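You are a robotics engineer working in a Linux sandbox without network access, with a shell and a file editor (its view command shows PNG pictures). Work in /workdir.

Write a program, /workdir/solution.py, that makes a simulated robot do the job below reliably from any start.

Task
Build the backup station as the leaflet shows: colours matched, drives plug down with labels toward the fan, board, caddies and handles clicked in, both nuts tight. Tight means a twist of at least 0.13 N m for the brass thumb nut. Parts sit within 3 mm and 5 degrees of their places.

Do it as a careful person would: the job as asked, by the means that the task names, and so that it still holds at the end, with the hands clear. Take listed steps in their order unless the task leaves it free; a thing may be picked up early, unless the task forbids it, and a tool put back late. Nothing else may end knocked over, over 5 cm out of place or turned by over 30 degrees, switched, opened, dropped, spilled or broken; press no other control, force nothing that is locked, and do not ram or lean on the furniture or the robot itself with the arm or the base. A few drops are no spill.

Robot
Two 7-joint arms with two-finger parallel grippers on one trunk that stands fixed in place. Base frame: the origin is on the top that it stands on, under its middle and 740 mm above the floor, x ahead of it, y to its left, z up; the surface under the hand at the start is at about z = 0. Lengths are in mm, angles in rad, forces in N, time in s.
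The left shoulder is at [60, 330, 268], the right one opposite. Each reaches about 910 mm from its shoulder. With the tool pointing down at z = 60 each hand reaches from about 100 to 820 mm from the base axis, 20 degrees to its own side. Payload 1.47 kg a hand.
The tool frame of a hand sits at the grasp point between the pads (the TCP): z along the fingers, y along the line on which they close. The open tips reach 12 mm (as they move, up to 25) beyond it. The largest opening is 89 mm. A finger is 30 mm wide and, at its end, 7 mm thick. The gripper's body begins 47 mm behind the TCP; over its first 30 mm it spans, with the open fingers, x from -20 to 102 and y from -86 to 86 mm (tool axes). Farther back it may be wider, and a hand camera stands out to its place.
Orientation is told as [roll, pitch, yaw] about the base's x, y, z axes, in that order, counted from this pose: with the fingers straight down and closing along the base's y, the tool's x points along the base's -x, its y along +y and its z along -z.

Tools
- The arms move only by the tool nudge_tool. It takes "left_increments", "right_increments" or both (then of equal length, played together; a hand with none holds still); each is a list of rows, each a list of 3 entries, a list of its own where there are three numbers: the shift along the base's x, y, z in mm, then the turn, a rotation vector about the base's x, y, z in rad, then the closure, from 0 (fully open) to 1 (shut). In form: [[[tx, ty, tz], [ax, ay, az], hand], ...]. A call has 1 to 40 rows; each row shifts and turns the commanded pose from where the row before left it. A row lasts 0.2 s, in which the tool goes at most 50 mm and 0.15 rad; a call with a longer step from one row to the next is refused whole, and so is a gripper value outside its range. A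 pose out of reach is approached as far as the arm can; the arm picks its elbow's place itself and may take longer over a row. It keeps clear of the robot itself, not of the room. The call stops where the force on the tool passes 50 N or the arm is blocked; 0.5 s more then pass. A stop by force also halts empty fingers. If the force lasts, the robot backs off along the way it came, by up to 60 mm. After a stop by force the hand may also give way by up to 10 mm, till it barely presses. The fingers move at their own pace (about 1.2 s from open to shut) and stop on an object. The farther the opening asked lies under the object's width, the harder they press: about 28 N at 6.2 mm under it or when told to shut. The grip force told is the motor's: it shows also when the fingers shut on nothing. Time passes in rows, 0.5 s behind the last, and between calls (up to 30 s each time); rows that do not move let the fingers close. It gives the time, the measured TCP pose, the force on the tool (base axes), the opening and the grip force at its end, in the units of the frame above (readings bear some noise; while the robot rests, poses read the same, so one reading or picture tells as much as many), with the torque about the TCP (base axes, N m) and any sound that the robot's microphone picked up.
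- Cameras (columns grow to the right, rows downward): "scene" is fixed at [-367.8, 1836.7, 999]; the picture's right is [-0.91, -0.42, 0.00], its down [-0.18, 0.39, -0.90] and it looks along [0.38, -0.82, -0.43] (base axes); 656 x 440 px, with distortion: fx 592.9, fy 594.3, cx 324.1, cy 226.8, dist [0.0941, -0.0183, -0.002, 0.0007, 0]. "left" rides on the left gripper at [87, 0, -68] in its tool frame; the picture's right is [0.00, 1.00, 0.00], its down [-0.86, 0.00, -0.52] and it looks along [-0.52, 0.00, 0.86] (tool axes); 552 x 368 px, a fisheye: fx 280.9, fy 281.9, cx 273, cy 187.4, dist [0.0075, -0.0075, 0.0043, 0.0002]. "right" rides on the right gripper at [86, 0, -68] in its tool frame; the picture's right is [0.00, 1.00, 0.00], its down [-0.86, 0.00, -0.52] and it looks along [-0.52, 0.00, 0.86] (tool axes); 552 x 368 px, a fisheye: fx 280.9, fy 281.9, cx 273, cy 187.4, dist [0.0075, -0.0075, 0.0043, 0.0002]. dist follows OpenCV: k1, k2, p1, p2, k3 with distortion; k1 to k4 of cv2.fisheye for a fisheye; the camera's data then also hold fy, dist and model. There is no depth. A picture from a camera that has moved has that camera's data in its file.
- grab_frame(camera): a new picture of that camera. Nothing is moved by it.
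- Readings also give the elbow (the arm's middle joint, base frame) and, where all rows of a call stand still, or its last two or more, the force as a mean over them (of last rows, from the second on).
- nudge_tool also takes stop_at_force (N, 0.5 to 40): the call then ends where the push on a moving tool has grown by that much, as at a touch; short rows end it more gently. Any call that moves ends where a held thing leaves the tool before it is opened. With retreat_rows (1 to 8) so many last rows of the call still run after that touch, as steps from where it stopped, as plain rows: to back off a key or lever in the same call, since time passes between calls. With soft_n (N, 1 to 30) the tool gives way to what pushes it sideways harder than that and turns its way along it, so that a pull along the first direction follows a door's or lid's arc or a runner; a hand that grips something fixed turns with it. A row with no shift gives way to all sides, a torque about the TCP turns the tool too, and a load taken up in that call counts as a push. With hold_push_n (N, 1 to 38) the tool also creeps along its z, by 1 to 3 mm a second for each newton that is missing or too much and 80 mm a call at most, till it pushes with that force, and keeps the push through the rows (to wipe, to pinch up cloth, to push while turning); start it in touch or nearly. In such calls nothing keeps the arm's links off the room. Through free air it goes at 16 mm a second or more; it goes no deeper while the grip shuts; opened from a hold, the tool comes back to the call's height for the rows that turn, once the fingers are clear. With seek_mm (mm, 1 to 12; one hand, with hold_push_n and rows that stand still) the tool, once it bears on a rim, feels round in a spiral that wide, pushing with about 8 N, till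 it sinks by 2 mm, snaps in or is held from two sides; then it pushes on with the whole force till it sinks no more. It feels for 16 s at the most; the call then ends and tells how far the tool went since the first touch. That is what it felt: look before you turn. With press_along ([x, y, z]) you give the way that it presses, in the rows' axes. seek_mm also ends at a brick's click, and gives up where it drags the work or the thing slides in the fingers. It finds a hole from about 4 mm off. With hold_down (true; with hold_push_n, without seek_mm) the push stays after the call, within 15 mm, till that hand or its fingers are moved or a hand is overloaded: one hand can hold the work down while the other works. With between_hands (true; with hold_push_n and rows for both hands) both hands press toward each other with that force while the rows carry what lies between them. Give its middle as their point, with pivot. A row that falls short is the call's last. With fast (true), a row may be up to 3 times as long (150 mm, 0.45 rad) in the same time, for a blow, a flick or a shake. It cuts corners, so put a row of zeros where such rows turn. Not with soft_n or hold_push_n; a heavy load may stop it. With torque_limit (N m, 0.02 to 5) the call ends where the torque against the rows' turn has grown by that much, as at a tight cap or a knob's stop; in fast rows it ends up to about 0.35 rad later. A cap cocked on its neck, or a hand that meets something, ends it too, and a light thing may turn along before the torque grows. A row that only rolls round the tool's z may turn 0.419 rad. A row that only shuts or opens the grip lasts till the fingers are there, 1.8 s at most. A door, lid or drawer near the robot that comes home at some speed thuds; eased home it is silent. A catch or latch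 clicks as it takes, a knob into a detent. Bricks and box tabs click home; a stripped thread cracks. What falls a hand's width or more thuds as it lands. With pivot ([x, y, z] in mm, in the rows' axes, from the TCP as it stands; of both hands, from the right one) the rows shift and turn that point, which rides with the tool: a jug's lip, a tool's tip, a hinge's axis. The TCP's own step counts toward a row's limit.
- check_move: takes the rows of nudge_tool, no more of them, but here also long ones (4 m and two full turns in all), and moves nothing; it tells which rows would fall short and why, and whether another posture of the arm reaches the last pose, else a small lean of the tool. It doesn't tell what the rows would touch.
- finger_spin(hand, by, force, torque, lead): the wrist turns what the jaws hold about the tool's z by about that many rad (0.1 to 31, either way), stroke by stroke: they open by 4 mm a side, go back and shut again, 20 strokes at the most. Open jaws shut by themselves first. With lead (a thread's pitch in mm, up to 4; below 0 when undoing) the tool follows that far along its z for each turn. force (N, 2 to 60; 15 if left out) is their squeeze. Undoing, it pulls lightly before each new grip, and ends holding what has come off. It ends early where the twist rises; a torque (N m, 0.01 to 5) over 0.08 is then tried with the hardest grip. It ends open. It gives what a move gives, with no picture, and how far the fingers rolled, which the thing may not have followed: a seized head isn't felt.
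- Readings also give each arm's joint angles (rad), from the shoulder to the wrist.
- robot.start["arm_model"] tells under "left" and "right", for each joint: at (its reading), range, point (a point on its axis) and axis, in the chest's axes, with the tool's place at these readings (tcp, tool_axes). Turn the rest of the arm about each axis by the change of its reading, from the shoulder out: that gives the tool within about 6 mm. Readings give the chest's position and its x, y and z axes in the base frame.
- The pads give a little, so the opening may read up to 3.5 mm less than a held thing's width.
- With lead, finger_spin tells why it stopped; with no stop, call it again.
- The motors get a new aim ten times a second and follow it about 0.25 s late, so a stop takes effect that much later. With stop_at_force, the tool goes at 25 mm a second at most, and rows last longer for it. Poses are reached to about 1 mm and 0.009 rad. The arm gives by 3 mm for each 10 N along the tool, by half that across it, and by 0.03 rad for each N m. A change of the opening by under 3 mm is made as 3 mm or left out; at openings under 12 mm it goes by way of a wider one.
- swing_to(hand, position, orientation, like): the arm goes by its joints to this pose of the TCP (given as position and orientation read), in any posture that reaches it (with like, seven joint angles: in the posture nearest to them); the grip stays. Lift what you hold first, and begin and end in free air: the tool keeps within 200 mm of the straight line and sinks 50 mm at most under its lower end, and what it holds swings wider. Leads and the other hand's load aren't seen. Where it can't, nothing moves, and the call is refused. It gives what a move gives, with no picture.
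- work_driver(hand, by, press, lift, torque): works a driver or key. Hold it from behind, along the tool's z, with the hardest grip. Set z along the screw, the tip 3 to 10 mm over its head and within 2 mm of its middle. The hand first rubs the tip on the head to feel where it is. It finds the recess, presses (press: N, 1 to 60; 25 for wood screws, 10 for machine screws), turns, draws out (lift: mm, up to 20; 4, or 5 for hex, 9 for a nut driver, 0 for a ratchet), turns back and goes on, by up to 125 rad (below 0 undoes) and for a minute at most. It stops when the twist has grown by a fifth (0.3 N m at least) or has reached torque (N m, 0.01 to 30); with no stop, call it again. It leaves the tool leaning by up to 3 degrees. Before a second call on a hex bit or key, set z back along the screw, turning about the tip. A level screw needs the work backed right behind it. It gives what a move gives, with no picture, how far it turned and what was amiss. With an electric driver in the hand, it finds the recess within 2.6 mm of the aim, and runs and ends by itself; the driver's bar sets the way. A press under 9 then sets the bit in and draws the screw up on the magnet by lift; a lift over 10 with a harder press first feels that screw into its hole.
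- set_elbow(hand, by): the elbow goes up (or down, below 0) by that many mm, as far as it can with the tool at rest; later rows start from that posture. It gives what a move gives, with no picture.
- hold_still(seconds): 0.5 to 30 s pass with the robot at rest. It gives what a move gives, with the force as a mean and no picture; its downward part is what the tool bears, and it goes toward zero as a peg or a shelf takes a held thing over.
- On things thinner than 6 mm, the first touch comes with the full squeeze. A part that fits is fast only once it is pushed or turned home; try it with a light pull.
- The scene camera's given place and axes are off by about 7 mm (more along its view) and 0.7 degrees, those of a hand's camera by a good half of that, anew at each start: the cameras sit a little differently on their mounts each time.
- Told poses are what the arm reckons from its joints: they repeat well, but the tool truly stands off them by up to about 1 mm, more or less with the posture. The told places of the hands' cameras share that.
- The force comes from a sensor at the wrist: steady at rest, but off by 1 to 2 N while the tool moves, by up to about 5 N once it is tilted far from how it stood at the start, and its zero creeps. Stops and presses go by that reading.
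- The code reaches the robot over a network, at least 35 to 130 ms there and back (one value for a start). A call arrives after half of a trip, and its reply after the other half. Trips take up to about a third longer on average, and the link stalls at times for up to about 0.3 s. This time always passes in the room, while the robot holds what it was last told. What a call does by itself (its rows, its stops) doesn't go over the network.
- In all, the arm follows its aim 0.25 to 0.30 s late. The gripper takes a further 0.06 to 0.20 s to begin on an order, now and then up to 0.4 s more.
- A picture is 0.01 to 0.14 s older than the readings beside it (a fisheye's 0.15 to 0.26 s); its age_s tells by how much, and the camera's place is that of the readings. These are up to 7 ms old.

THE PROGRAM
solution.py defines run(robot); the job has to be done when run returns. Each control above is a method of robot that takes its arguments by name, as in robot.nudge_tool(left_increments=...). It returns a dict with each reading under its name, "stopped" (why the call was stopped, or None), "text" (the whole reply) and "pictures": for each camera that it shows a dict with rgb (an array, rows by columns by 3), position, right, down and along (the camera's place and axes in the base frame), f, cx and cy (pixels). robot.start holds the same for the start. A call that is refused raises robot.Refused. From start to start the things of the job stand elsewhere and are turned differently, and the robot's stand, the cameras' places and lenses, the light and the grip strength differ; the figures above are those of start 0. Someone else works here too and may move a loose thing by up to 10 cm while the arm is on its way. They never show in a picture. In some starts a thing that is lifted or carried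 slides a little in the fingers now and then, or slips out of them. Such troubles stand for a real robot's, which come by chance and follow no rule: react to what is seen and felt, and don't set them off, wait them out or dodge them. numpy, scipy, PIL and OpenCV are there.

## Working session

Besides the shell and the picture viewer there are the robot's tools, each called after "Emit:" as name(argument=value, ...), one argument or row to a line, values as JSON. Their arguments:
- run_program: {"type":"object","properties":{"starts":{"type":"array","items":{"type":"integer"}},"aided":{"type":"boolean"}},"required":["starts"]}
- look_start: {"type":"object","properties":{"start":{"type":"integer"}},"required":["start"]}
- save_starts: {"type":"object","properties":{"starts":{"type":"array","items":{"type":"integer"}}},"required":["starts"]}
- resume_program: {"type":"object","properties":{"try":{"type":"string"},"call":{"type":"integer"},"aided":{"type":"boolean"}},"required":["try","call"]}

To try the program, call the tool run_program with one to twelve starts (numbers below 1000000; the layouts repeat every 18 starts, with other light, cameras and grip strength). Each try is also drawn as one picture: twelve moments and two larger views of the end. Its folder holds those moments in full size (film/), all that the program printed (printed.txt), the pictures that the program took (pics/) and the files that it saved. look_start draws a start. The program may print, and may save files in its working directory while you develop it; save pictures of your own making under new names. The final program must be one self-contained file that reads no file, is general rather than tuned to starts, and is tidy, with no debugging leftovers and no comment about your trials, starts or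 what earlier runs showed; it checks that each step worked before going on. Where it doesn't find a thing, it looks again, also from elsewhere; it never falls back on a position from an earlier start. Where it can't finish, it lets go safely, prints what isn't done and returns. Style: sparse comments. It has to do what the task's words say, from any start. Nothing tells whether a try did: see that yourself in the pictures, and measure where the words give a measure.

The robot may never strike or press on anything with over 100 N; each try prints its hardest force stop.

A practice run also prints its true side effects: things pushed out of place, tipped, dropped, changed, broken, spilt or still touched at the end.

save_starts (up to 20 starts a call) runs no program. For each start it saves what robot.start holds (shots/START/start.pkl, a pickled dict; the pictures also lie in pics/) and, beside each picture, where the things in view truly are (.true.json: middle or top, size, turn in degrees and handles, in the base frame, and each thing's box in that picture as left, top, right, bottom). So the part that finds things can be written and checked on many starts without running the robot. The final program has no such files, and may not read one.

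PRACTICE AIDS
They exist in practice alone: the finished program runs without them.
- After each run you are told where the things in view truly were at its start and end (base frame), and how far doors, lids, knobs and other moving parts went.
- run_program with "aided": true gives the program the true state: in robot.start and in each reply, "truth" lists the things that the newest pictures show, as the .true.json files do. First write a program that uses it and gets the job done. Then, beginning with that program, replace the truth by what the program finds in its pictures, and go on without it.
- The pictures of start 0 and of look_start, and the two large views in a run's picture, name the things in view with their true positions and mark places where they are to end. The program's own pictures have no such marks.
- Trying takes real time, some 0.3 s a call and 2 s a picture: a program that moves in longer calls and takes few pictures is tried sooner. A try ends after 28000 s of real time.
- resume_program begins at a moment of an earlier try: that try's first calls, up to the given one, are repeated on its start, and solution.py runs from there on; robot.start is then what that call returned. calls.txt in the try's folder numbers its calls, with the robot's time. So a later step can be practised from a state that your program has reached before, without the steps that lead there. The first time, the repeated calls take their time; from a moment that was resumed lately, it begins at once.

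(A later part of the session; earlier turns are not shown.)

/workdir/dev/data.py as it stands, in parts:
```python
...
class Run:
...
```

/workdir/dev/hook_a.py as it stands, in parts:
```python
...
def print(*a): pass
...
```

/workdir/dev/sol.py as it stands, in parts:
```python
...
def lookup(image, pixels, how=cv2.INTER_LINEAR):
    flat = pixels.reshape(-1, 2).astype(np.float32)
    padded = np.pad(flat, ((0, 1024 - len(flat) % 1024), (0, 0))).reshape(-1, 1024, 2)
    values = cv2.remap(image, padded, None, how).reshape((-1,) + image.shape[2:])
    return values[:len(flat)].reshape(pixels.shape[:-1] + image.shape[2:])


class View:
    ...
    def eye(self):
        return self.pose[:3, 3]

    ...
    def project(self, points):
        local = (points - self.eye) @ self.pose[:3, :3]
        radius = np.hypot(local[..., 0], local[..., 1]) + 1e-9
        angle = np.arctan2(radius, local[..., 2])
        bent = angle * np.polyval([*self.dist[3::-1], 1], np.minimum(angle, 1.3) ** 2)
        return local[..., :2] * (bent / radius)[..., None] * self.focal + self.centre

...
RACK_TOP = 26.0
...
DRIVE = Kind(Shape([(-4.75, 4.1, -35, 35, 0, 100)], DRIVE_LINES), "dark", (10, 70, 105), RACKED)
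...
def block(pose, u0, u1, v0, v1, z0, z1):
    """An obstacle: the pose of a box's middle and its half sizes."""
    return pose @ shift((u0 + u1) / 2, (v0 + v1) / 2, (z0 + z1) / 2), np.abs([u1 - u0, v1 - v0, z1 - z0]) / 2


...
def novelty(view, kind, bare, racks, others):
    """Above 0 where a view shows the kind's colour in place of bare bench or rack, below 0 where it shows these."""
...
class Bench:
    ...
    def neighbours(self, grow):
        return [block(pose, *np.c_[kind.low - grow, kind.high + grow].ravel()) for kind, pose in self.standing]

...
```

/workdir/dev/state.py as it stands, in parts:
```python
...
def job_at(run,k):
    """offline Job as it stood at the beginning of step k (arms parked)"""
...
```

```bash
cd /workdir/dev; cat src/g_bench.py
```

```text
# ---------------------------------------------------------------- looking round

def footprint(kind, pose):
    """The spot on the bench under a thing, with y along its width."""
    middle = apply(pose, [kind.middle])[0]
    return shift(*middle[:2]) @ turn(z=np.arctan2(-pose[0, 1], pose[1, 1]))


def lowest_tip(tool, opening):
    return tool[2, 3] + tool[2, 2] * tip_reach(opening) - abs(tool[2, :2]) @ (15, opening / 2 + 7)


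def above(tool, opening, tips=CLEAR):
    """The tool drawn back along its fingers till their tips are at a height."""
    return tool @ shift(z=(tips - lowest_tip(tool, opening)) / tool[2, 2])


class Bench:
    """Looks for the parts and keeps track of the housing."""

    def __init__(self, rig):
        self.rig, self.views, self.emptied, self.standing, self.racks = rig, [], [], [], []
        self.housing, self.shape, self.filled, self.bare = None, HOUSING, 0, None
        for hand in HANDS:
            picture = rig.robot.start["pictures"][hand]
            rig.mount[hand] = mount_from_fingers(rig.view(hand, picture))
            self.views.append(rig.view(hand, picture))
        rig.obstacles.update(find_walls(self.views))
        rig.find_parking()

    def peer(self, poses, hands=HANDS):
        """A view from whichever of the poses is easiest to take, in a list that is empty if there is none."""
        options = [(self.rig.plan(hand, [pose])[0] + apart(pose, self.rig.tool(hand))[0] / 500, hand, pose)
                   for hand in hands for pose in poses]
        for cost, hand, pose in sorted(options, key=lambda option: option[0])[:2]:
            if cost < np.inf:
                self.rig.rise(hand)
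                try:
                    self.rig.reach(hand, [pose])
                except NoWay:
                    continue
                return [self.rig.look(hand)]
        return []

    def survey(self, sweep=0):
        end = -750
        if "side wall" in self.rig.obstacles:
            wall, half = self.rig.obstacles["side wall"]
            face = wall @ shift(x=-half[0] - 150)
            end = max(end, face[1, 3] + (face[0, 3] - 400) * face[0, 0] / face[1, 0])
        columns = np.linspace(end, 450, int((450 - end) / 300) + 2 + sweep)
        rows = ((490, 0.3), (270, 0.1)) if sweep % 2 == 0 else ((620, 0.4), (400, 0.3), (230, 0.3))
        seen = []
        for hand, own in (("left", columns[columns > -60]), ("right", columns[columns <= -60][::-1])):
            for k, y in enumerate(own):
                for x, pitch in rows[::(-1) ** k]:
                    for inward in (0, 40, 80):
                        views = self.peer([shift(x, y + inward, 330) @ turn(z=PI) @ turn(y=pitch) @ TOOL_DOWN], [hand])
                        if views:
                            seen += views
                            break
        self.views, self.emptied = seen or self.views, []

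    def find_housing(self):
        for sweep in range(3):
            self.survey(sweep)
            for merit, pose in sightings(self.views, CASE, count=4)[:1]:
                note("housing", merit, pose)  #D
                if merit > 0.35:
                    self.place_housing(max((pose, pose @ turn(z=PI)), key=lambda way: marks_shown(self.views, way)))
                    self.rig.obstacles.update(find_leaflet(self.views, pose))
                    return
        raise Trouble("the housing was not found")

    def place_housing(self, pose):
        self.housing = pose = shift(*pose[:2, 3]) @ turn(z=heading(pose))
        self.rig.obstacles["housing"] = block(pose, -112, 112, -45, 45, 0, self.shape.boxes[0, 2, 1])
        long, wide = (35, 7) if self.shape is CLOSED else (86, 39)
        self.rig.obstacles["contents"] = block(pose, -long, long, -wide, wide, 0, self.filled)
        for side in (-1, 1):
            self.rig.obstacles[f"stud {side}"] = block(pose @ shift(side * STUD), -4, 4, -4, 4, RIM, RIM + 35)

    def fill_housing(self, height):
        self.filled, self.shape = height, CLOSED if height > RIM + 30 else HOUSING
        self.place_housing(self.housing)

    def map_racks(self):
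        """Notes where the bench is bare, and the parts that stand in the racks."""
        self.bare = BENCH.at(0)[bare_table(self.views)[0]]
        for kind in (BOARD, FILTER, FAN, DRIVE, *CADDIES.values()):
            found = self.candidates(kind, self.views, weakest=0.4)
            row = [pose for pose in found if abs((inv(found[0]) @ pose)[[1, 1], [0, 3]] / (0.15, 12)).max() < 1]
            for pose in row[:5 if kind is DRIVE else 1]:
                if all(apart(pose, known)[0] > 15 for _, known in self.standing):
                    self.add_rack(footprint(kind, pose))
                    self.standing.append((kind, pose))
        note("racks", [pose[:2, 3].round() for _, pose in self.standing])  #D

    def add_rack(self, spot):
        self.rig.obstacles[f"rack {len(self.racks)}"] = block(spot, *RACK.boxes.ravel())
        self.racks.append(spot)
        self.standing = [(kind, pose) for kind, pose in self.standing if apart(pose, spot)[0] > 16]

    def neighbours(self, grow):
        return [block(pose, *np.c_[kind.low - grow, kind.high + grow].ravel()) for kind, pose in self.standing]

    @contextlib.contextmanager
    def minding_neighbours(self, margin):
        """Makes obstacles of the parts that stand in the racks."""
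        blocks = dict(enumerate(self.neighbours(margin)))
        self.rig.obstacles.update(blocks)
        try:
            yield
        finally:
            for name in blocks:
                del self.rig.obstacles[name]

    def seek_fallen(self, kind, near):
        """Looks from all sides for a tall part that was lost above a pose."""
        racks = [block(spot, -40, 40, -65, 65, 0, RACK_TOP) for spot in self.racks]
        others = self.neighbours(1) + [self.rig.obstacles["housing"]]
        blockers = [(other.shape, pose) for other, pose in self.standing] + [(RACK, spot) for spot in self.racks]
        blockers = [(HOUSING, self.housing)] + [blocker for blocker in blockers if apart(blocker[1], near)[0] < 250]
        spot, views, tried = near, [], []
        for hand in HANDS:
            self.rig.grip(hand, 88)
        for yaws in (np.arange(4) + k / 2 for k in range(4)):
            for yaw in yaws * PI / 2:
                views += self.peer([spot @ turn(z=yaw + off) @ shift(-40, 0, 255) @ TOOL_DOWN for off in (-0.4, 0, 0.4)])
            if len(views) > 1:
                layers = [novelty(view, kind, self.bare, racks, others) for view in views[-7:]]
                middle, share = find_fallen(views[-7:], layers, kind, spot, blockers, self.rig.dice)
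                pose = right_way_round(views[-7:], kind, middle, near)
                note("  fallen", len(views), share, inv(near) @ pose)  #D
                if share > (0.58 if len(views) < 5 else 0.52) and apart(spot, footprint(kind, pose))[0] < 60:
                    return pose
                tried.append(spot)
                spot = footprint(kind, pose) if share > 0.45 else most_changed(views[-7:], layers, tried)
        raise Trouble("it fell and was not found")

    def calibrate(self, hand):
        poses = [self.housing @ turn(z=k * PI / 2) @ shift(15, 0, 230 - k % 2 * 40) @ TOOL_DOWN for k in range(4)]
        poses.sort(key=lambda pose: heading(pose))
        views = [view for pose in poses for view in self.peer([pose], [hand])]
        if len(views) >= 2:
            mount, housing, share = mount_from_housing(views, self.housing)
            note("calibrate", hand, len(views), share, inv(self.housing) @ housing)  #D
            if share > 0.55:
                self.rig.mount[hand] = mount
                self.place_housing(housing)
                for view in self.views:
                    view.pose = view.tool @ self.rig.mount[view.hand]

    def follow_housing(self, view, blockers=()):
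        """Measures the housing anew in a close view."""
        for scale in (1, 3, 8):
            steps = lattice(span(5 * scale, scale ** 0.5), span(5 * scale, scale ** 0.5), [0], [0], [0], span(0.03 * scale, 0.01 * scale ** 0.5))
            pose, share = locate([view], self.shape, self.housing, steps, (2, 2, 0.8, 0.002, 0.002, 0.01), blockers=blockers, keep=2)
            note("  housing", share, inv(self.housing) @ pose)  #D
            if share > (0.28 if self.shape is CLOSED else 0.42):
                return self.place_housing(pose)
        raise Trouble("the housing is not where it was")

    def both_faces(self, kind, pose, hand):
        """Views of a standing part from either side, and its pose with x out of the label or heat sink."""
        spots = [shift(55, -10) @ turn(z=-PI / 2), shift(55, 10) @ turn(z=PI / 2), shift(-25) @ turn(z=PI)]
        views = []
        for face in (pose, pose @ turn(z=PI)):
            poses = [above(face @ spot @ TOOL_DOWN, 0) for spot in spots]
            views += self.peer(poses[:2], [hand]) or self.peer(poses)
        if not views:
            raise Trouble("its faces cannot be seen")
        pose = settle(views, kind, footprint(kind, pose), 8)[0]
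        marks = [face_match(view, kind, pose) for view in views]
        note("  front", marks)  #D
        return views, pose if sum(marks) > 0 else pose @ turn(z=PI)

    def candidates(self, kind, views, plan=None, weakest=0.7):
        plan = plan or Plan((430, self.housing[1, 3]), (430, 530 if kind.rests is RACKED else 650), 3)
        found = [(merit, pose) for merit, pose in sightings(views, kind, plan) if merit > 0.2
                 and (abs((inv(self.housing) @ footprint(kind, pose))[:2, 3]) > (112, 45)).any()]
        note("  candidates", [(merit, pose[:2, 3]) for merit, pose in found[:5]])  #D
        if views is self.views:
            found = [(merit, pose) for merit, pose in found if merit > 0.45 * found[0][0]
                     and all(apart(pose, old)[0] > 20 for old in self.emptied)]
        return [pose for merit, pose in found if merit > weakest * found[0][0]]

    def look_round(self, kind, pose, hand):
        """Where a fresh view from high above shows a thing that is not at its old place."""
        spot = shift(*pose[:2, 3])
        views = self.peer([spot @ turn(z=yaw) @ shift(0, 0, 330) @ turn(y=0.3) @ TOOL_DOWN for yaw in span(PI, PI / 4)], [hand])
        return self.candidates(kind, views, Plan(pose[:2, 3], (200, 200), 2.5))[:1] if views else []

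    def free_spots(self, kind, hand):
        """Footprints on the bare bench between the arms, the roomiest first."""
        for y in (self.housing[1, 3] / 2 + 220, self.housing[1, 3] / 2 - 60):
            self.views += self.peer([shift(270, y, 330) @ turn(z=PI) @ turn(y=0.1) @ TOOL_DOWN], [hand])
        hits, seen = tint_share(self.views[-2:], "table", BENCH.at(0))
        taken = BENCH.morph((hits < 0.5) | (hits < 0.45 * seen), cv2.MORPH_OPEN, 9)
        room = cv2.distanceTransform(np.uint8(~taken), cv2.DIST_L2, 5) * BENCH.step
        spots = twists(lattice(range(200, 460, 20), range(-300, 320, 20), [0], [0], [0], span(PI, PI / 4)[1:]))
        spine = apply(spots, lattice(span(40 * (kind.rests is RACKED), 20), span(kind.high[1], kind.high[1] / 3), [0]))[..., :2]
        room = lookup(room, (spine - BENCH.xy[0, 0])[..., ::-1] / BENCH.step).min(1) - kind.patch[0] / 2
        headroom = self.rig.gaps(spots[:, :3, 3] + (0, 0, RIM), 0, ("table", "things"))
        merit = np.minimum(room, 40) + np.minimum(headroom, 90) / 2 - norm(spots[:, :2, 3] - (330, 0)) / 20
        found = []
        for k in np.argsort(-merit):
            if room[k] > 12 and len(found) < 48 and all(np.greater(apart(spots[k], spot), (70, 0.5)).any() for spot in found):
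                found.append(spots[k])
        return found
```

```bash
cd /workdir/dev; sed -n 1,330p src/h_job.py
```

```text
# ---------------------------------------------------------------- the job

HOUSING_PARTS = ("housing", "contents", "stud 1", "stud -1")
FACES, EDGES = (-PI / 2, PI / 2), (0, PI)
LEANS = span(0.75, 0.1)
PITCH, FIRST_TURN, TIGHT = 1.0, 4.8, 0.2


class Grasp:
    """A way to hold a part: the tool's pose on it, the width between the pads, and the opening beforehand.

    One that is not direct only serves to move the part to a better place."""

    def __init__(self, yaw, tips, width, aside=0.0, frame=np.eye(4), lean=0.0, direct=True, cost=0.0, spare=15):
        corner = 15 * np.sign(lean)
        self.pose = (frame @ turn(z=yaw) @ shift(aside + corner - np.clip(45 * lean, -11, 11), 0, tips) @ turn(y=lean)
                     @ shift(-corner, 0, tip_reach(width)) @ TOOL_DOWN)
        self.width, self.opening, self.cost = width, min(width + spare, 88.9), cost
        self.by_top = self.pose[2, 2] < -0.99
        leaves_top_free = self.pose[2, 0] < 0.5 and self.pose[2, 2] > -0.1
        self.direct = direct and (self.by_top or leaves_top_free)


class Step:
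    """A part, how it is held, and its seat in the housing.

    mouth is the height at which it meets its guides; below the height lowest, the fingers would wedge."""

    def __init__(self, name, kind, hold, seat, lowest, push, mouth=RIM, keyed=False, clicks=False, looks=(CLEAR,)):
        self.name, self.kind, self.lowest, self.push = name, kind, lowest, push
        self.mouth, self.keyed, self.clicks, self.looks = mouth, keyed, clicks, looks
        self.grasps = [Grasp(yaw, *hold[1:]) for yaw in hold[0]]
        if kind.rests is RACKED:
            asides = hold[3:] or ((0,) if kind is DRIVE else (0, -16, 16))
            self.other_grasps = [Grasp(yaw, hold[1] + up, hold[2], aside, cost=2 + up / 3)
                                 for yaw, up, aside in lattice(hold[0], (0, 7), asides)]
        elif kind is NUT:
            self.other_grasps = [Grasp(yaw, *hold[1:], lean=lean, direct=False, spare=9)
                                 for yaw, lean in lattice(np.arange(32) * PI / 16, LEANS)]
        else:
            self.other_grasps = [Grasp(yaw, *hold[1:], lean=lean, direct=False) for yaw in hold[0] for lean in LEANS]
        self.seats = [seat @ turn(z=yaw) for yaw in ([0] if keyed else hold[0] if kind is NUT else EDGES)]


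def leaflet_steps():
    steps = [Step("board", BOARD, (FACES, 82, 10, 16), shift(-80.5, 0, 10), 101.5, 44, keyed=True, clicks=True),
             Step("dust filter", FILTER, (FACES, 77, 6, 16), shift(83, 0, 10), 101.5, 13),
             Step("fan", FAN, (FACES, 61, 15), shift(60, 0, 24.5), 102, 13)]
    steps += [Step(f"{colour} caddy", CADDIES[colour], (FACES, 61, 15), shift(u, 0, 10), 97 if colour == "blue" else 85, 44,
                   clicks=True) for colour, u in BAYS.items()]
    steps += [Step(f"drive in the {colour} caddy", DRIVE, (EDGES, 76, 70), shift(u, 0, 14), 104.5, 25, 102, keyed=True)
              for colour, u in BAYS.items()]
    steps += [Step(f"{colour} handle", HANDLES[colour], (FACES, 8, 15), shift(u, 0, 103), 116, 44, 114, clicks=True,
                   looks=(CLEAR, 55)) for colour, u in BAYS.items()]
    steps += [Step("lid", LID, (FACES, 27, 14, -18), shift(z=RIM) @ turn(z=PI / 2), RIM, 13, RIM + 13, looks=(230,))]
    return steps + [Step(f"nut at the {end} end", NUT, (np.arange(8) * PI / 4, 1.5, 17.5), shift(u, 0, RIM + 25.5), RIM, 3,
                         RIM + 35, looks=(CLEAR, 40)) for end, u in (("board", -STUD), ("fan", STUD))]


def bench_grasps(kind, pose):
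    """Grasps for a handle or nut that lies on its side or back: by its ends, and for a handle also across its bar."""
    frame = inv(pose) @ footprint(kind, pose)
    if kind is NUT:
        return [Grasp(yaw, 1, 17.5, -4 * np.sign(lean) or -8, frame, lean, False, spare=11) for yaw, lean in lattice(EDGES, LEANS)]
    grasps = [Grasp(yaw, 2, 2 * kind.high[1], aside, frame, cost=abs(aside) / 5) for yaw in EDGES for aside in (0, -10, 10)]
    grasps += [Grasp(yaw, 2, 2 * kind.high[1], 0, frame, lean, False) for yaw in EDGES for lean in LEANS]
    x, _, z = apply(inv(frame), [(0, 0, 15.5)])[0]
    width = 15 if abs(pose[2, 2]) > 0.7 else 7
    return grasps + [Grasp(yaw, max(z - 8, 1.5), width, 0, frame @ shift(x), lean, False) for yaw in FACES for lean in LEANS]


def fallen_grasps(step, pose):
    """Grasps for a tall part that has fallen: across its width or its thickness, from whichever side is up."""
    kind, grasps = step.kind, step.grasps + step.other_grasps
    thick, wide, long = np.ptp(kind.shape.boxes[0, 0]), 2 * kind.high[1], kind.shape.boxes[0, 2, 1]
    for yaw, lean in lattice(EDGES, span(0.75, 0.25)):
        for deep, aside in lattice((18, 11), (0, -9, 9)):
            cost = 6 - deep / 6 + abs(aside) / 9
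            grasps += [Grasp(yaw, long - deep, wide, aside, lean=lean, cost=cost),
                       Grasp(yaw, -deep, wide, aside, turn(x=PI), lean, cost=cost + 4)]
            if kind not in (BOARD, DRIVE):
                grasps += [Grasp(yaw + PI / 2, long - deep - 8, thick, 3 * aside, lean=lean, direct=False, cost=cost)]
        for side, back in lattice(FACES, (18, 37, 52, 70)):
            place, cost = shift(z=kind.high[2] - back), 8 + abs(back - 37) / 30 + 3 * abs(lean)
            grasps += [Grasp(yaw, -deep, wide, 0, place @ turn(y=side), lean, back > 30, cost + 4 / deep) for deep in (9, 5, 3, 2, 1)]
            grasps += [Grasp(yaw + PI / 2, wide / 2 - 17, thick, 0, place @ turn(x=side), lean, back > 30, cost + 9 * (kind is DRIVE))]
    return [grasp for grasp in grasps if (pose @ grasp.pose)[2, 2] < -0.55 and lowest_tip(pose @ grasp.pose, grasp.width) > 0]


class Held:
    """A part in a hand, its pose in the tool's frame, and where it came from."""

    def __init__(self, hand, kind, grasp, seen, origin):
        self.hand, self.kind, self.width, self.origin = hand, kind, grasp.width, origin
        self.taken = inv(grasp.pose)
        # The pads centre and square the part; only its place between them stays as it was.
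        self.taken = twist(offset(seen @ grasp.pose) * (1, 0, 1, 0, 1, 0)) @ self.taken
        self.pose, self.direct = self.taken, grasp.direct

    def balls(self):
        centres = apply(self.pose, cells(self.kind.low, self.kind.high, 20))
        return np.c_[centres, np.full(len(centres), 10)]

    def landing(self):
        """How the part is set on a spot of the bench."""
        kind = self.kind
        if kind is NUT and not upright(self.origin):
            # The hand changes its lean so much that a nut taken on its side drops flat.
            lean = (self.origin @ inv(self.pose))[2, 0]
            turned = TOOL_DOWN @ turn(y=0.9 if abs(lean) < 0.06 else -0.25 * np.sign(lean)) @ self.pose
        elif kind.rests is RACKED or self.origin is None:
            ways = [np.eye(4)] + [turn(x=side) for side in FACES] + [turn(y=side) for side in FACES]
            turned = min(ways, key=lambda way: (way @ inv(self.pose))[2, 2])
        else:
            return inv(footprint(kind, self.origin)) @ self.origin
        points = apply(turned, kind.shape.points)
        return shift(*-apply(turned, [kind.middle])[0, :2], -points[:, 2].min()) @ turned


class Job:
    def __init__(self, robot):
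        self.rig = Rig(robot)
        self.bench = Bench(self.rig)
        self.missed, self.last_seen, self.held, self.fell_at, self.placed_by = [], {}, None, None, None

    def seat_path(self, kind, grasp_pose, seat):
        """From beside the housing, where the part shows against the bench, to its seat."""
        home, across = self.bench.housing @ seat, self.bench.housing[:3, 1]
        over, aside = shift(z=CLEAR + 5 - home[2, 3]) @ home @ grasp_pose, 125 if kind is LID else 0 if kind is NUT else 90
        path = [shift(*(-aside * np.sign(across[0]) * across)) @ over, over, home @ grasp_pose]
        return path + [path[-1] @ turn(z=roll) for roll in (FIRST_TURN / 2, FIRST_TURN) if kind is NUT]

    def best_seat(self, step, hand, grasp_pose, width):
        costs = [self.rig.plan(hand, self.seat_path(step.kind, grasp_pose, seat), width, HOUSING_PARTS)[0] for seat in step.seats]
        return min(costs), step.seats[np.argmin(costs)]

    def onward_cost(self, step, hand, grasp):
        """The cost of bringing a part so taken to its seat, by the other hand unless it is held by its top."""
        if grasp.by_top:
            return self.best_seat(step, hand, grasp.pose, grasp.width)[0]
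        return min(self.best_seat(step, other_hand(hand), way.pose, way.width)[0] for way in step.grasps)

    def choose(self, step, pose, views=()):
        """The easiest hand and grasp for a part, if there is any."""
        if self.fell_at is not None:
            grasps = fallen_grasps(step, pose)
        else:
            grasps = step.grasps + step.other_grasps if upright(pose) else bench_grasps(step.kind, pose)
        ranked = [(grasp.cost + 6 * (1 + (pose @ grasp.pose)[2, 2]) + 12 * (not grasp.direct), grasp) for grasp in grasps]
        least, choice = np.inf, None
        for base, grasp in sorted(ranked, key=lambda option: option[0]):
            if base + 1 > least:
                break
            tool = pose @ grasp.pose
            leeway = self.rig.leeway(tool, grasp.opening)
            if self.fell_at is not None and self.rig.leeway(tool, max(grasp.width - 8, 0)) < 0:
                continue
            base += max(3 - leeway / 2, 0) if leeway > 0 else np.inf
            base += sum(4 + 4 * (apart(tool, old)[0] < 5) for old in self.missed if abs(tool[:3, 1] @ old[:3, 1]) > 0.95)
            if base < least and step.kind.high[2] < 30:
                base += 150 * crowding(views, tool, grasp.opening)
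            for hand in HANDS * bool(base + 1 < least):
                hover = above(tool, grasp.opening, step.looks[0])
                cost = base + self.rig.plan(hand, [hover, tool], grasp.opening, ["table"])[0]
                cost += np.minimum(apart(hover, above(self.rig.tool(hand), grasp.opening, step.looks[0])), (100, 1)) @ (0.003, 0.3)
                if cost < least and grasp.direct:
                    cost += self.onward_cost(step, hand, grasp)
                if cost < least:
                    least, choice = cost, (hand, grasp)
        note("  choice", least, choice and (choice[0], choice[1].direct, choice[1].cost))  #D
        return choice

    def confirm(self, step, pose):
        """Brings a hand over a part; gives the choice of grasp, and the pose that the hand's camera shows, if any."""
        rig, kind, views = self.rig, step.kind, []
        for _ in range(5):
            choice, informed = self.choose(step, pose, views), bool(views)
            if not choice:
                break
            hand, grasp = choice
            if not views and (step.keyed or kind.shape is HANDLE_SHAPE and upright(pose)):
                views, pose = self.bench.both_faces(kind, pose, hand)
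                continue
            rig.rise(hand)
            rig.grip(hand, grasp.opening)
            rig.reach(hand, [above(pose @ grasp.pose, grasp.opening, step.looks[0]), pose @ grasp.pose], ["table"])
            for tips in step.looks:
                if tips < step.looks[0]:
                    rig.go(hand, above(pose @ grasp.pose, grasp.opening, tips))
                    if not rig.in_sight(hand, apply(pose, [kind.middle])[0]):
                        continue
                views.append(rig.look(hand))
                found, there = examine(views, kind, pose)
                if not there:
                    return choice, None
                found = min((found @ turn(z=yaw) for yaw in EDGES), key=lambda way: apart(pose, way)[1])
                change, pose = apart(pose, found), found
                crowded = kind.high[2] < 30 and crowding(views, pose @ grasp.pose, grasp.opening) > 0.015
                if change[0] > 6 or change[1] > 0.15 or crowded and not informed:
                    break
            else:
                return choice, pose
        return choice, None

    def approach(self, step):
        bench, kind = self.bench, step.kind
        for sweep in range(3):
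            if sweep:
                bench.survey(sweep)
            for old in self.last_seen.pop(kind, []) + bench.candidates(kind, bench.views)[:3]:
                choice, pose = self.confirm(step, old)
                if choice and pose is None:
                    for moved in bench.look_round(kind, old, choice[0]):
                        choice, pose = self.confirm(step, moved)
                if pose is not None:
                    self.last_seen[kind] = [pose]
                    bench.emptied += [old, pose]
                    return choice, pose
        raise Trouble("it was not found within reach")

    def approach_fallen(self, step):
        rig = self.rig
        pose = self.bench.seek_fallen(step.kind, self.fell_at)
        with self.bench.minding_neighbours((0.5, -0.5, 0)):
            choice = self.choose(step, pose)
        if not choice:
            raise Trouble("it fell where the hands cannot get at it")
        hand, grasp = choice
        rig.grip(hand, grasp.opening)
        rig.reach(hand, [above(pose @ grasp.pose, grasp.opening), pose @ grasp.pose], ["table"])
        rig.look(hand)  #D
        return choice, pose

    def take(self, hand, kind, grasp, pose, origin):
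        if abs(self.rig.grip(hand, 0) - grasp.width) > 3.5:
            note("  missed", self.rig.opening(hand))  #D
            self.rig.grip(hand, grasp.opening)
            raise Trouble("the fingers missed it")
        self.held = Held(hand, kind, grasp, inv(self.rig.tool(hand)) @ pose, origin)
        self.rig.load[hand] = self.held.balls()
        note("  taken", self.rig.last["t"], self.rig.opening(hand), self.held.taken @ grasp.pose)  #D

    def let_go(self, held, spare):
        self.rig.grip(held.hand, self.rig.opening(held.hand) + spare)
        self.rig.load[held.hand] = np.zeros((0, 4))
        if held is self.held:
            self.held = None

    def fetch(self, step):
        rig, kind, fallen = self.rig, step.kind, self.fell_at is not None
        (hand, grasp), pose = self.approach_fallen(step) if fallen else self.approach(step)
        target = pose @ grasp.pose
        top = apply(pose, lattice(*zip(kind.low, kind.high)))[:, 2].max()
        self.missed.append(target)
        rig.go(hand, above(target, grasp.opening, top + 8))
        rig.go(hand, target, 4, stop_at_force=5)
        rig.trim(hand, target)
        self.take(hand, kind, grasp, pose, pose)
        self.missed, self.fell_at = [], None
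        if kind.rests is RACKED:
            if not fallen:
                self.bench.add_rack(footprint(kind, pose))
            rig.go(hand, rig.tool(hand) @ shift(z=-25), 6)
        elif not grasp.direct:
            rig.go(hand, above(rig.tool(hand), grasp.width))
        rig.rise(hand)

    def left_at(self, kind, pose):
        if kind.rests is RACKED:
            self.fell_at = footprint(kind, pose) @ RACKED[0]
        else:
            self.last_seen[kind] = [footprint(kind, pose) if kind is NUT else pose]

    def can_put(self, pose):
        rig, hand, target = self.rig, self.held.hand, pose @ inv(self.held.pose)
        return (rig.leeway(target, self.held.width + 10) > 0
                and rig.plan(hand, [shift(z=CLEAR) @ target, target], skip=["table"])[0] < np.inf)

    def put_down(self, pose):
        """Sets the held part on the bench or in its rack."""
        rig, held, hand = self.rig, self.held, self.held.hand
        target = pose @ inv(held.pose)
        rig.reach(hand, [shift(z=CLEAR) @ target, target], ["table"])
        rig.go(hand, shift(z=35) @ target)
        rig.zero(hand)
        rig.sink(hand, 38, 3, 3)
        if rig.height(hand) > target[2, 3] + 12:
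            raise Trouble("something is in the way where it was to be put down")
        self.left_at(held.kind, pose)
        self.let_go(held, 12)
        rig.rise(hand)

    def relocate(self, step):
        """Moves the held part to a free place from which it can be taken in a better way."""
        held = self.held
        landing, tall = held.landing(), held.kind.rests is RACKED
        for spot in self.bench.free_spots(held.kind, other_hand(held.hand)):
            if self.can_put(spot @ landing):
                choice = None if tall else self.choose(step, spot if held.kind is NUT else spot @ landing)
                if tall or choice and choice[1].direct:
                    note("  relocate", spot, (held.origin @ inv(held.pose))[2, 0], (landing @ inv(held.pose))[2, 0], landing[2, 2])  #D
                    return self.put_down(spot @ landing)
        raise Trouble("there is no free place to turn it round")

    def hand_over(self, step):
        """Passes a part that was picked up lying to the other hand, which takes it by its top."""
        rig, held, options = self.rig, self.held, []
        giver, taker = held.hand, other_hand(held.hand)
        toward = np.sign(rig.arms[taker].shoulder[1]) * PI / 2
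        for yaw, flip in lattice((-0.5, 0, 0.5), EDGES + FACES):
            offer = shift(320, 0, 270) @ turn(z=toward + yaw) @ turn(y=PI / 4 * (1 + max(held.pose[2, 2], 0)))
            pose, down = offer @ turn(z=flip), offer[:3, 0]
            if (flip in EDGES) if held.pose[2, 2] > 0.95 else (pose @ inv(held.pose))[:3, 2] @ down > 0.2:
                cost = rig.plan(giver, [pose @ inv(held.pose)])[0]
                for grasp in step.grasps:
                    path = [pose @ grasp.pose @ shift(z=-80), pose @ grasp.pose]
                    options.append((cost + rig.plan(taker, path, grasp.opening, [giver])[0], pose, grasp, path))
        _, pose, grasp, path = min(options, key=lambda option: option[0])
        rig.rise(taker)
        rig.reach(giver, [pose @ inv(held.pose)])
        rig.grip(taker, grasp.opening)
        rig.reach(taker, path, skip=[giver])
        expected, views = rig.tool(giver) @ held.pose, []
        for back in (35, 0):
            views.append(rig.look(taker))
            steps = lattice(span(6, 1), span(3, 1), span(6, 2), [0], [0], [0])
            pose, share = locate(views, held.kind.shape, expected, steps, (1.5, 1.5, 1.5, 0.008, 0.03, 0.008), 3)
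            note("  offered", share, inv(expected) @ pose)  #D
            rig.go(taker, pose @ grasp.pose @ shift(z=-back), 12, **({} if back else {"stop_at_force": 6}))
        self.take(taker, held.kind, grasp, pose, None)
```

```bash
cd /workdir/dev; sed -n 331,600p src/h_job.py
```

```text
        self.let_go(held, 20)
        rig.go(taker, rig.tool(taker) @ shift(z=-80))

    def foot(self):
        return (self.rig.tool(self.held.hand) @ self.held.pose)[2, 3]

    def feed(self, part, depth):
        """Lowers the held part from a pose until its foot is at a depth, feeling for the way in."""
        rig, held, hand = self.rig, self.held, self.held.hand
        length = held.pose[2, 3] - PADS[2, 3]
        tall = length > 50
        offsets = lattice(span(3.4, 1.7), span(12.5, 2.5) if tall else span(3.4, 1.7))
        doubt = norm(offsets * (1.6 if tall else 1.1, 1))
        for _ in range(11):
            aside, doubt[doubt.argmin()] = offsets[doubt.argmin()], np.inf
            # A foot that is far off has swung there about the pads.
            lean = tall * (aside - np.clip(aside, -1.7, 1.7)) / length
            goal = part @ shift(*aside) @ turn(lean[1], -lean[0]) @ inv(held.pose)
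            rig.go(hand, goal, 10)
            rig.trim(hand, goal, held.pose[:3, 3])
            rig.zero(hand)
            if rig.lower(hand, self.foot() - depth, 1.5, (3, 6, 9)):
                return
            corner = rig.lever(hand, rig.tool(hand) @ held.pose)[1]
            note("  stuck", aside, self.foot(), corner)  #D
            if tall and abs(corner) > 20:
                doubt += 3 * ((offsets[:, 1] - aside[1]) * corner >= 0)
            rig.bear(hand, 0)
            rig.go(hand, shift(z=4) @ rig.tool(hand), 10)
            part = shift(z=self.foot() - part[2, 3]) @ part
        raise Trouble("it does not go in")

    def line_up(self, step):
        """Carries the held part to just above its seat, and gives the seat's pose as seen on the way."""
        rig, held, hand, kind = self.rig, self.held, self.held.hand, self.held.kind
        seat = self.best_seat(step, hand, inv(held.pose), held.width)[1]
        rig.reach(hand, self.seat_path(kind, inv(held.pose), seat), skip=HOUSING_PARTS)
        views = []
        for height in (None, CLEAR, step.mouth + 14):
            if height:
                rig.go(hand, shift(z=height - seat[2, 3]) @ self.bench.housing @ seat @ inv(held.pose), 12)
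            views.append(rig.look(hand))
            kept, slid = (pose_in_hand(views, kind, guess) for guess in (held.taken, slide_in_hand(views, kind, held.taken)))
            held.pose, share = slid if slid[1] > kept[1] + 0.03 else kept
            note("  in hand", share, inv(PADS) @ held.pose @ inv(held.taken) @ PADS)  #D
            if kind is DRIVE and not height and face_match(views[-1], kind, rig.tool(hand) @ held.pose) < -0.05:
                held.pose = held.taken = held.taken @ turn(z=PI)
                raise Trouble("its label is on the other side")
            if height and kind is not LID:
                self.bench.follow_housing(views[-1], [(kind.shape, rig.tool(hand) @ held.pose)])
        return self.bench.housing @ seat

    def insert(self, step):
        rig, held, hand = self.rig, self.held, self.held.hand
        home = self.line_up(step)
        floor, mouth = home[2, 3], home[2, 3] + step.mouth - step.seats[0][2, 3]
        if held.kind is NUT:
            self.start_thread(home)
            self.let_go(held, 6)
            self.placed_by = hand
            return
        self.feed(shift(z=mouth + 10 - floor) @ home, max(mouth - 12, self.foot() - rig.tips(hand) + step.lowest))
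        note("  fed", inv(home) @ rig.tool(hand) @ held.pose)  #D
        rest = min(rig.tips(hand) - step.lowest, self.foot() - floor - 1)
        rig.lower(hand, rest, 5 if rest > 20 else 2, (6, 9, 13))
        note("  down", inv(home) @ rig.tool(hand) @ held.pose, rig.force(hand))  #D
        if norm(rig.force(hand)) > 2:
            rig.bear(hand, 0)
        if self.foot() > floor + max(0.55 * (mouth - floor), 9):
            raise Trouble("it jams on the way in")
        self.let_go(held, 4)
        self.placed_by = hand
        rig.go(hand, shift(z=25) @ rig.tool(hand), 5, stop_at_force=4)
        rig.rise(hand)

    def start_thread(self, home):
        """Sets the held nut on its stud and turns it, until a light pull shows that the thread has caught."""
        rig, held, hand = self.rig, self.held, self.held.hand
        goal = shift(z=13) @ home @ inv(held.pose)
        for _ in range(3):
            rig.go(hand, goal, 10)
            rig.trim(hand, goal, held.pose[:3, 3])
            rig.zero(hand)
            rig.sink(hand, 8, 1, 2)
            note("  touch", inv(home) @ rig.tool(hand) @ held.pose)  #D
            rig.nudge(hand, [np.zeros(6)] * 2, hold_push_n=5, seek_mm=4)
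            note("  seek", inv(home) @ rig.tool(hand) @ held.pose, rig.force(hand))  #D
            rig.call("hold_still", seconds=0.5)
            rig.bear(hand, 4)
            note("  centred", inv(home) @ rig.tool(hand) @ held.pose, rig.force(hand))  #D
            roll = np.r_[0, 0, 0, rig.tool(hand)[:3, 2] * FIRST_TURN / 16]
            rig.nudge(hand, [roll - (0, 0, PITCH * FIRST_TURN / 32 / PI, 0, 0, 0)] * 16, torque_limit=0.12)
            note("  rolled", inv(home) @ rig.tool(hand) @ held.pose, rig.force(hand), rig.joints(hand))  #D
            before = rig.height(hand)
            rig.bear(hand, -4)
            note("  pulled", inv(home) @ rig.tool(hand) @ held.pose, rig.force(hand))  #D
            if rig.height(hand) < before + 0.7 or rig.move(hand, shift(z=6) @ rig.tool(hand), 0.6, stop_at_force=3):
                rig.bear(hand, 0)
                return
            rig.nudge(hand, [-roll] * 16)
        raise Trouble("its thread does not catch")

    def tighten(self, step, hand):
        rig = self.rig
        if rig.tips(hand) > step.mouth:
            grasp = Grasp(0, 5, 17.5)
            seat = self.best_seat(step, hand, grasp.pose, grasp.opening)[1]
            path = self.seat_path(NUT, grasp.pose, seat)
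            rig.grip(hand, grasp.opening)
            rig.reach(hand, path, skip=HOUSING_PARTS)
            rig.go(hand, path[2], 4, stop_at_force=5)
            if abs(rig.grip(hand, 0) - grasp.width) > 3.5:
                rig.grip(hand, grasp.opening)
                self.placed_by = None
                raise Trouble("it is not on its stud")
        for _ in range(5):
            stopped = rig.call("finger_spin", hand=hand, by=25, lead=PITCH, torque=TIGHT) or ""
            note("  spin", rig.tips(hand) - step.seats[0][2, 3], rig.force(hand), rig.opening(hand), stopped)  #D
            if stopped:
                break
        rig.grip(hand, 30)
        rig.rise(hand)
        if "torque" not in stopped:
            raise Trouble("it did not come tight")

    def press_home(self, step, hand):
        """Presses on a part with shut fingers and checks by touch that it stands at its right height."""
        rig, kind = self.rig, step.kind
        home = self.bench.housing @ step.seats[0]
        top = home[2, 3] + (79.5 if kind.shape is CADDY_SHAPE else kind.high[2])
        tools = [home @ turn(z=yaw) @ TOOL_DOWN for yaw in (FACES if kind is FAN else EDGES)]
        paths = [[above(tool, 0), above(tool, 0, top)] for tool in tools]
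        path = min(paths, key=lambda path: rig.plan(hand, path, 0, HOUSING_PARTS)[0])
        rig.grip(hand, 0)
        rig.reach(hand, path, skip=HOUSING_PARTS)
        rig.zero(hand)
        if not rig.sink(hand, rig.tips(hand) - top - 6, 5, 3):
            rig.sink(hand, 12, 1.5, 3)
        note("  touch", rig.tips(hand) - top)  #D
        for push in (13, 25, 35, 44):
            if push <= step.push and (push < 30 or rig.tips(hand) < top + 5) and "snap" not in rig.heard:
                rig.press(hand, push, top - 4)
                note("  push", push, rig.force(hand), rig.tips(hand) - top)  #D
        rig.bear(hand, 3)
        proud = rig.tips(hand) - top
        note("  proud", proud, rig.force(hand), rig.heard)  #D
        rig.rise(hand)
        rig.look(hand)  #D
        if abs(proud) > 3 or step.clicks and "snap" not in rig.heard:
            raise Trouble("it does not go home")

    def recover(self):
        """Brings the hands back into free air after a trouble, and notes where a part was lost."""
        rig, held = self.rig, self.held
        rig.call("hold_still", seconds=1.5)
        if held and abs(rig.opening(held.hand) - held.width) > 3.5:
            pose = rig.tool(held.hand) @ held.pose
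            note("  lost", rig.last["t"], rig.opening(held.hand), pose)  #D
            self.let_go(held, 6)
            if (abs((inv(self.bench.housing) @ pose)[:3, 3]) < (END + 5, 20, RIM + (60 if held.kind is NUT else 40))).all():
                self.placed_by = held.hand
            else:
                self.left_at(held.kind, footprint(held.kind, pose) @ held.kind.rests[0])
        for hand in HANDS:
            if not self.held or self.held.hand != hand:
                rig.load[hand] = np.zeros((0, 4))
            rig.rise(hand, pace=8)
            rig.look(hand)  #D

    def install(self, step):
        for _ in range(4):
            if not (self.held or self.placed_by):
                self.fetch(step)
            if self.held and not self.held.direct:
                self.relocate(step)
        if self.held:
            if self.held.pose[2, 2] > -0.7:
                self.hand_over(step)
            self.rig.heard = ""
            self.insert(step)
        elif not self.placed_by:
            raise Trouble("it cannot be taken in a way that leads to its seat")
        if step.kind is NUT:
            self.tighten(step, self.placed_by)
        self.press_home(step, self.placed_by)
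        self.last_seen.pop(step.kind, None)
        self.bench.fill_housing(max(self.bench.filled, step.seats[0][2, 3] + step.kind.high[2]))

    def set_aside(self, step):
        if not self.held:
            self.fetch(step)
        self.relocate(step)

    def free_nuts(self, step):
        """Moves any nut that the closed housing would put out of reach while the housing is still low."""
        bench = self.bench
        doubts = [bench.housing @ shift(y=doubt) @ inv(bench.housing) for doubt in (-3, 3)]
        bench.fill_housing(CLOSED.boxes[..., 2, 1].max())
        trapped = [pose for pose in bench.candidates(NUT, bench.views)[:2]
                   if not all(self.choose(step, doubt @ pose) for doubt in doubts)]
        bench.fill_housing(0)
        with bench.minding_neighbours(2):
            for pose in trapped:
                if self.choose(step, pose):
                    self.last_seen[NUT] = [pose]
                    self.persist(self.set_aside, step)

    def persist(self, action, step):
        note("==", step.name, action.__name__ * (action != self.install))  #D
        self.missed, self.placed_by, self.rig.refused, setbacks = [], None, [], 0
        while True:
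            try:
                if setbacks:
                    self.recover()
                return action(step)
            except Trouble as trouble:
                note("  TROUBLE", str(trouble)[:200])  #D
                setbacks += 1 if isinstance(trouble, NoWay) else 3
                if setbacks > 21:
                    raise
                print(f"{step.name}: {trouble}; trying again")

    def prepare(self, steps):
        self.bench.find_housing()
        for hand in HANDS:
            self.bench.calibrate(hand)
        self.bench.map_racks()
        self.free_nuts(steps[-1])

    def withdraw(self):
        """Sets down what is still held and brings both hands clear."""
        for _ in range(3):
            try:
                self.recover()
                if self.held:
                    self.put_back()
                for hand in HANDS:
                    self.rig.park(hand)
                return
            except Trouble as trouble:
                print(f"withdrawing: {trouble}")

    def put_back(self):
        held = self.held
        poses = [spot @ held.landing() for spot in self.bench.free_spots(held.kind, other_hand(held.hand))]
        pose = next((pose for pose in poses + [held.origin] if pose is not None and self.can_put(pose)), None)
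        if pose is None:
            raise Trouble("there is no free place to put the part down")
        self.put_down(pose)


def run(robot):
    job, steps = Job(robot), leaflet_steps()
    try:
        job.prepare(steps)
        while steps:
            job.persist(job.install, steps[0])
            print(f"{steps.pop(0).name}: done")
    except Trouble as trouble:
        print(f"Stopped because {trouble}. Not done: {', '.join(step.name for step in steps)}.")
    job.withdraw()
```

```bash
cd /workdir/dev; cat t1.py; cat state.py; cat hook_log.py hook_a.py; cat ed.py
```

```text
from state import *
for run,k,near,rounds in (('026_start134',7,shift(407.9,-38.8)@turn(z=-1.591),[(59,63),(74,81)]),('023_start95',10,shift(512,224)@turn(z=1.4),[(121,125),(140,147)])):
    job=job_at(run,k); r=job.rig; b=job.bench; st=leaflet_steps()[k]; R=Run(run); near=near@RACKED[0]; job.fell_at=near
    racks = [block(spot, -40, 40, -65, 65, 0, RACK_TOP) for spot in b.racks]; others = b.neighbours(1) + [r.obstacles["housing"]]
    for n,(a,c) in enumerate(rounds):
        vs=[R[i] for i in range(a,c)]; L=[novelty(v,DRIVE,b.bare,racks,others) for v in vs]
        if n==0: spot=most_changed(vs,L,[near]); print(fmt(spot))
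        else:
            M,s=find_fallen(vs,L,DRIVE,spot,[(HOUSING,b.housing)],r.dice); P=right_way_round(vs,DRIVE,M,near); print(s,fmt(M),P[:3].round(2)); c=job.choose(st,P)
            if c: print(fmt(P@c[1].pose@TOOL_DOWN))
from data import *
class Bot: pass
def job_at(run,k):
    """offline Job as it stood at the beginning of step k (arms parked)"""
    d=glob.glob('/workdir/runs/'+run)[0]; job=Job.__new__(Job); job.rig=r=Rig.__new__(Rig); job.bench=b=Bench.__new__(Bench)
    rd,vs,b.housing,b.emptied,c=pickle.load(open(d+'/state%d.pkl'%k,'rb'))[:5]; r.__dict__.update(rd)
    r.arms={h:Arm(rd['start'],h) for h in HANDS}; b.rig=r; job.held=None; job.missed=[]; b.shape=CLOSED if k>15 else HOUSING; b.views=[]; b.standing=[]; b.racks=[]; job.fell_at=None; job.last_seen={}; b.filled=141.5 if k>15 else 122 if k else 0; r.dice=np.random.default_rng(0)
    for x in vs: v=View.__new__(View); v.__dict__.update(x); v.rgb=v.rgb.astype(np.float32); v.free=v.free.astype(np.float32); v.hsv=cv2.cvtColor(v.rgb,cv2.COLOR_RGB2HSV); b.views.append(v)
    if len(pickle.load(open(d+'/state%d.pkl'%k,'rb')))>5: job=load_state(d+'/state%d.pkl'%k)[0]; r=job.rig
    r.last={}
    for h in HANDS: setq(r,h,r.parking[h]); r.last[h+'_opening']=30
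    return job
def setq(r,h,q):
    T=r.arms[h].tool(np.array(q,float)); r.last[h+'_joint angles']=q; r.last[h+'_position']=T[:3,3]; r.last[h+'_orientation']=Rotation.from_matrix((T@TOOL_DOWN)[:3,:3]).as_euler('xyz')
exec(open('hook_log.py').read().split('def note')[0])
sol.note=lambda *a:print(*map(fmt,a))
def why(r,tool,opening,skip=('table','things')):
    b=hand_balls(opening); c=apply(tool,b[:,:3]); o={}
    for k in r.obstacles:
        if k not in skip:
            g=r.gaps(c,b[:,3],[x for x in r.obstacles if x!=k])
            if g.min()<3: o[k]=(round(g.min(),1),b[g.argmin()].round())
    return o
exec(open('hook_a.py').read().split('def run')[0])
import pickle, os, re, json, traceback
LOG={'n':0,'rig':None}
def fmt(x):
    if isinstance(x,np.ndarray) and x.shape==(4,4): o=offset(x); return '<%.1f %.1f %.1f|%.0f %.0f %.0f>'%(*o[:3],*(o[3:]*1000))
    if isinstance(x,(np.ndarray,list,tuple)): return '['+' '.join(fmt(y) for y in x)+']'
    if isinstance(x,(float,np.floating)): return '%.2f'%x if abs(x)<10 else '%.1f'%x
    return str(x)
def note(*a):
    r=LOG['rig']; s='%4.0f c%d p%d '%(r.last['t'] if r else 0,LOG.get('c',0),LOG['n']-1)+' '.join(fmt(x) for x in a)
    open('log.txt','a').write(s+'\n')
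def record(rig,hand,picture):
    p=dict(picture); p['rgb']=cv2.imencode('.png',np.asarray(p['rgb'],np.uint8))[1]
    with open('views.pkl','ab') as f: pickle.dump((hand,p,rig.tool(hand),rig.mount[hand],rig.opening(hand),LOG.get('extra',lambda:None)()),f)
    LOG['n']+=1; LOG['c']=LOG.get('c',0)+1
def trace(rig,name,a):
    LOG['rig']=rig; LOG['c']=LOG.get('c',0)+1; l=rig.last
    x={k:v for k,v in l.items() if not k.startswith(('left_','right_','chest')) and k not in('t','text','truth','pictures','arm_model','stops so far','head pan, tilt') and 'allow' not in k and 'in row' not in k and 'hardest' not in k and v}
    if 'stopped' in x: x['stopped']=x['stopped'].split('):')[-1].split(';')[0][:70]
    if 'as much as' in x.get('stopped',''): del x['stopped']
    if x: note('    !',name,x)
KINDS=[BOARD,FILTER,FAN,DRIVE,*CADDIES.values(),*HANDLES.values(),LID,NUT]
def save_state(job,k):
    b=job.bench; vs=[dict(v.__dict__,rgb=v.rgb.astype(np.float16),free=v.free>0,hsv=0,masks={}) for v in b.views]
    more=dict(standing=[(KINDS.index(a),p) for a,p in b.standing],racks=b.racks,filled=b.filled,bare=b.bare.astype(np.float32),last_seen={KINDS.index(a):p for a,p in job.last_seen.items()})
    pickle.dump(({k:v for k,v in job.rig.__dict__.items() if k not in ('robot','arms','last')},vs,b.housing,b.emptied,LOG['c'],more),open('state%d.pkl'%k,'wb'))
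def load_state(f):
    job=Job.__new__(Job); job.rig=r=Rig.__new__(Rig); job.bench=b=Bench.__new__(Bench)
    rd,vs,b.housing,b.emptied,c,more=pickle.load(open(f,'rb')); r.__dict__.update(rd)
    r.arms={h:Arm(rd['start'],h) for h in HANDS}; b.rig=r; job.held=job.fell_at=job.placed_by=None; job.missed=[]; b.views=[]
    b.standing=[(KINDS[a],p) for a,p in more['standing']]; b.racks=more['racks']; b.bare=more['bare']; b.fill_housing(more['filled']); job.last_seen={KINDS[a]:p for a,p in more['last_seen'].items()}
    for x in vs: v=View.__new__(View); v.__dict__.update(x); v.rgb=v.rgb.astype(np.float32); v.free=v.free.astype(np.float32); v.hsv=cv2.cvtColor(v.rgb,cv2.COLOR_RGB2HSV); b.views.append(v)
    return job,c
def run(robot):
    k0,k1=0,99; S=leaflet_steps()
    if RESUME:
        d,k0,k1=RESUME; job,LOG['c']=load_state('/workdir/runs/'+d+'/state%d.pkl'%k0); job.rig.robot=robot; job.rig.last=robot.start
    else:
        job=Job(robot); job.rig.start={k:robot.start[k] for k in ('arm_model','chest position')}
    LOG['extra']=lambda:(job.bench.housing,job.held and (job.held.taken,job.held.pose))
    try:
        if not RESUME: job.prepare(S)
        for k,s in list(enumerate(S))[k0:k1+1]:
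            save_state(job,k); job.persist(job.install,s)
        note('ALL DONE')
    except Exception: note('FAILED',traceback.format_exc()[-700:])
    try: job.withdraw()
    except Exception: note('FAILED',traceback.format_exc()[-700:])
def print(*a): pass
RESUME=None
import re
def sub(f,a,b,n=1):
    p='/workdir/dev/src/'+f; s=open(p).read(); assert s.count(a)>=1,('missing',a); assert n==0 or s.count(a)==n,('count',s.count(a),a); open(p,'w').write(s.replace(a,b))
def put(f,name,text):
    """replace def/class `name` (any indent) by text"""
    p='/workdir/dev/src/'+f; s=open(p).read(); m=list(re.finditer(r'^( *)(def|class) '+name+r'\b',s,re.M)); assert len(m)==1,(name,len(m)); m=m[0]; ind=len(m[1])
    e=re.compile(r'\n+(?= {0,%d}[^ \n])'%ind).search(s,m.end()); e=e.start() if e else len(s.rstrip())
    open(p,'w').write(s[:m.start()]+text.strip('\n')+s[e:] if text.strip() else s[:m.start()]+s[e:].lstrip('\n'))
```

```bash
cd /workdir/dev; cat > t2.py <<'E'
from state import *
run='026_start134'; job=job_at(run,7); r=job.rig; b=job.bench; R=Run(run)
racks = [block(spot, -40, 40, -65, 65, 0, RACK_TOP) for spot in b.racks]; others = b.neighbours(1) + [r.obstacles["housing"]]
ims=[]
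for i in range(59,84):
    try: v=R[i]
    except Exception: break
    p=v.project(np.array([[150.,-93,5]]))[0]
    print(i,v.hand,v.eye.round(),p.round(),lookup(v.free,p[None]))
    if lookup(v.free,p[None])[0]>0.5 and len(ims)<4:
        L=novelty(v,DRIVE,b.bare,racks,others)
        ims.append(np.hstack([v.rgb,np.dstack([np.clip(L/2+.5,0,1)]*3)]))
cv2.imwrite('/tmp/a.png',(np.clip(np.vstack(ims),0,1)*255).astype(np.uint8)[...,::-1])
E
./py t2.py
```

```text
59 left [409.  79. 320.] [ 98. 181.] [1.]
60 left [299. -82. 320.] [315. -84.] [0.]
61 left [ 361. -146.  319.] [450.  23.] [1.]
62 left [516. -85. 319.] [366. 260.] [1.]
63 left [365.  71. 319.] [ 78. 115.] [1.]
64 left [ 363. -147.  320.] [450.  27.] [1.]
65 left [ 452. -147.  320.] [451. 167.] [1.]
66 left [517.   5. 320.] [249. 282.] [1.]
67 left [299. -83. 320.] [316. -84.] [0.]
68 left [ 361. -146.  320.] [450.  24.] [1.]
69 left [515. -85. 320.] [366. 260.] [1.]
70 left [455.  69. 320.] [137. 233.] [0.]
71 left [455.  69. 320.] [137. 233.] [0.]
72 right [ 379. -362.  433.] [130. 176.] [1.]
73 left [455.  69. 320.] [137. 233.] [0.]
74 left [299. -82. 320.] [315. -84.] [0.]
75 left [ 361. -146.  320.] [450.  24.] [1.]
76 left [515. -85. 320.] [365. 260.] [1.]
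77 left [  93. -158.  314.] [297. 109.] [1.]
78 left [ 288. -171.  314.] [290. 167.] [1.]
79 left [311. -86. 313.] [263. 170.] [1.]
80 left [136.   2. 314.] [240. 114.] [1.]
81 left [136.   2. 314.] [240. 114.] [1.]
82 right [ 379. -362.  433.] [130. 176.] [1.]
83 right [459.  79. 333.] [143. 233.] [1.]
```

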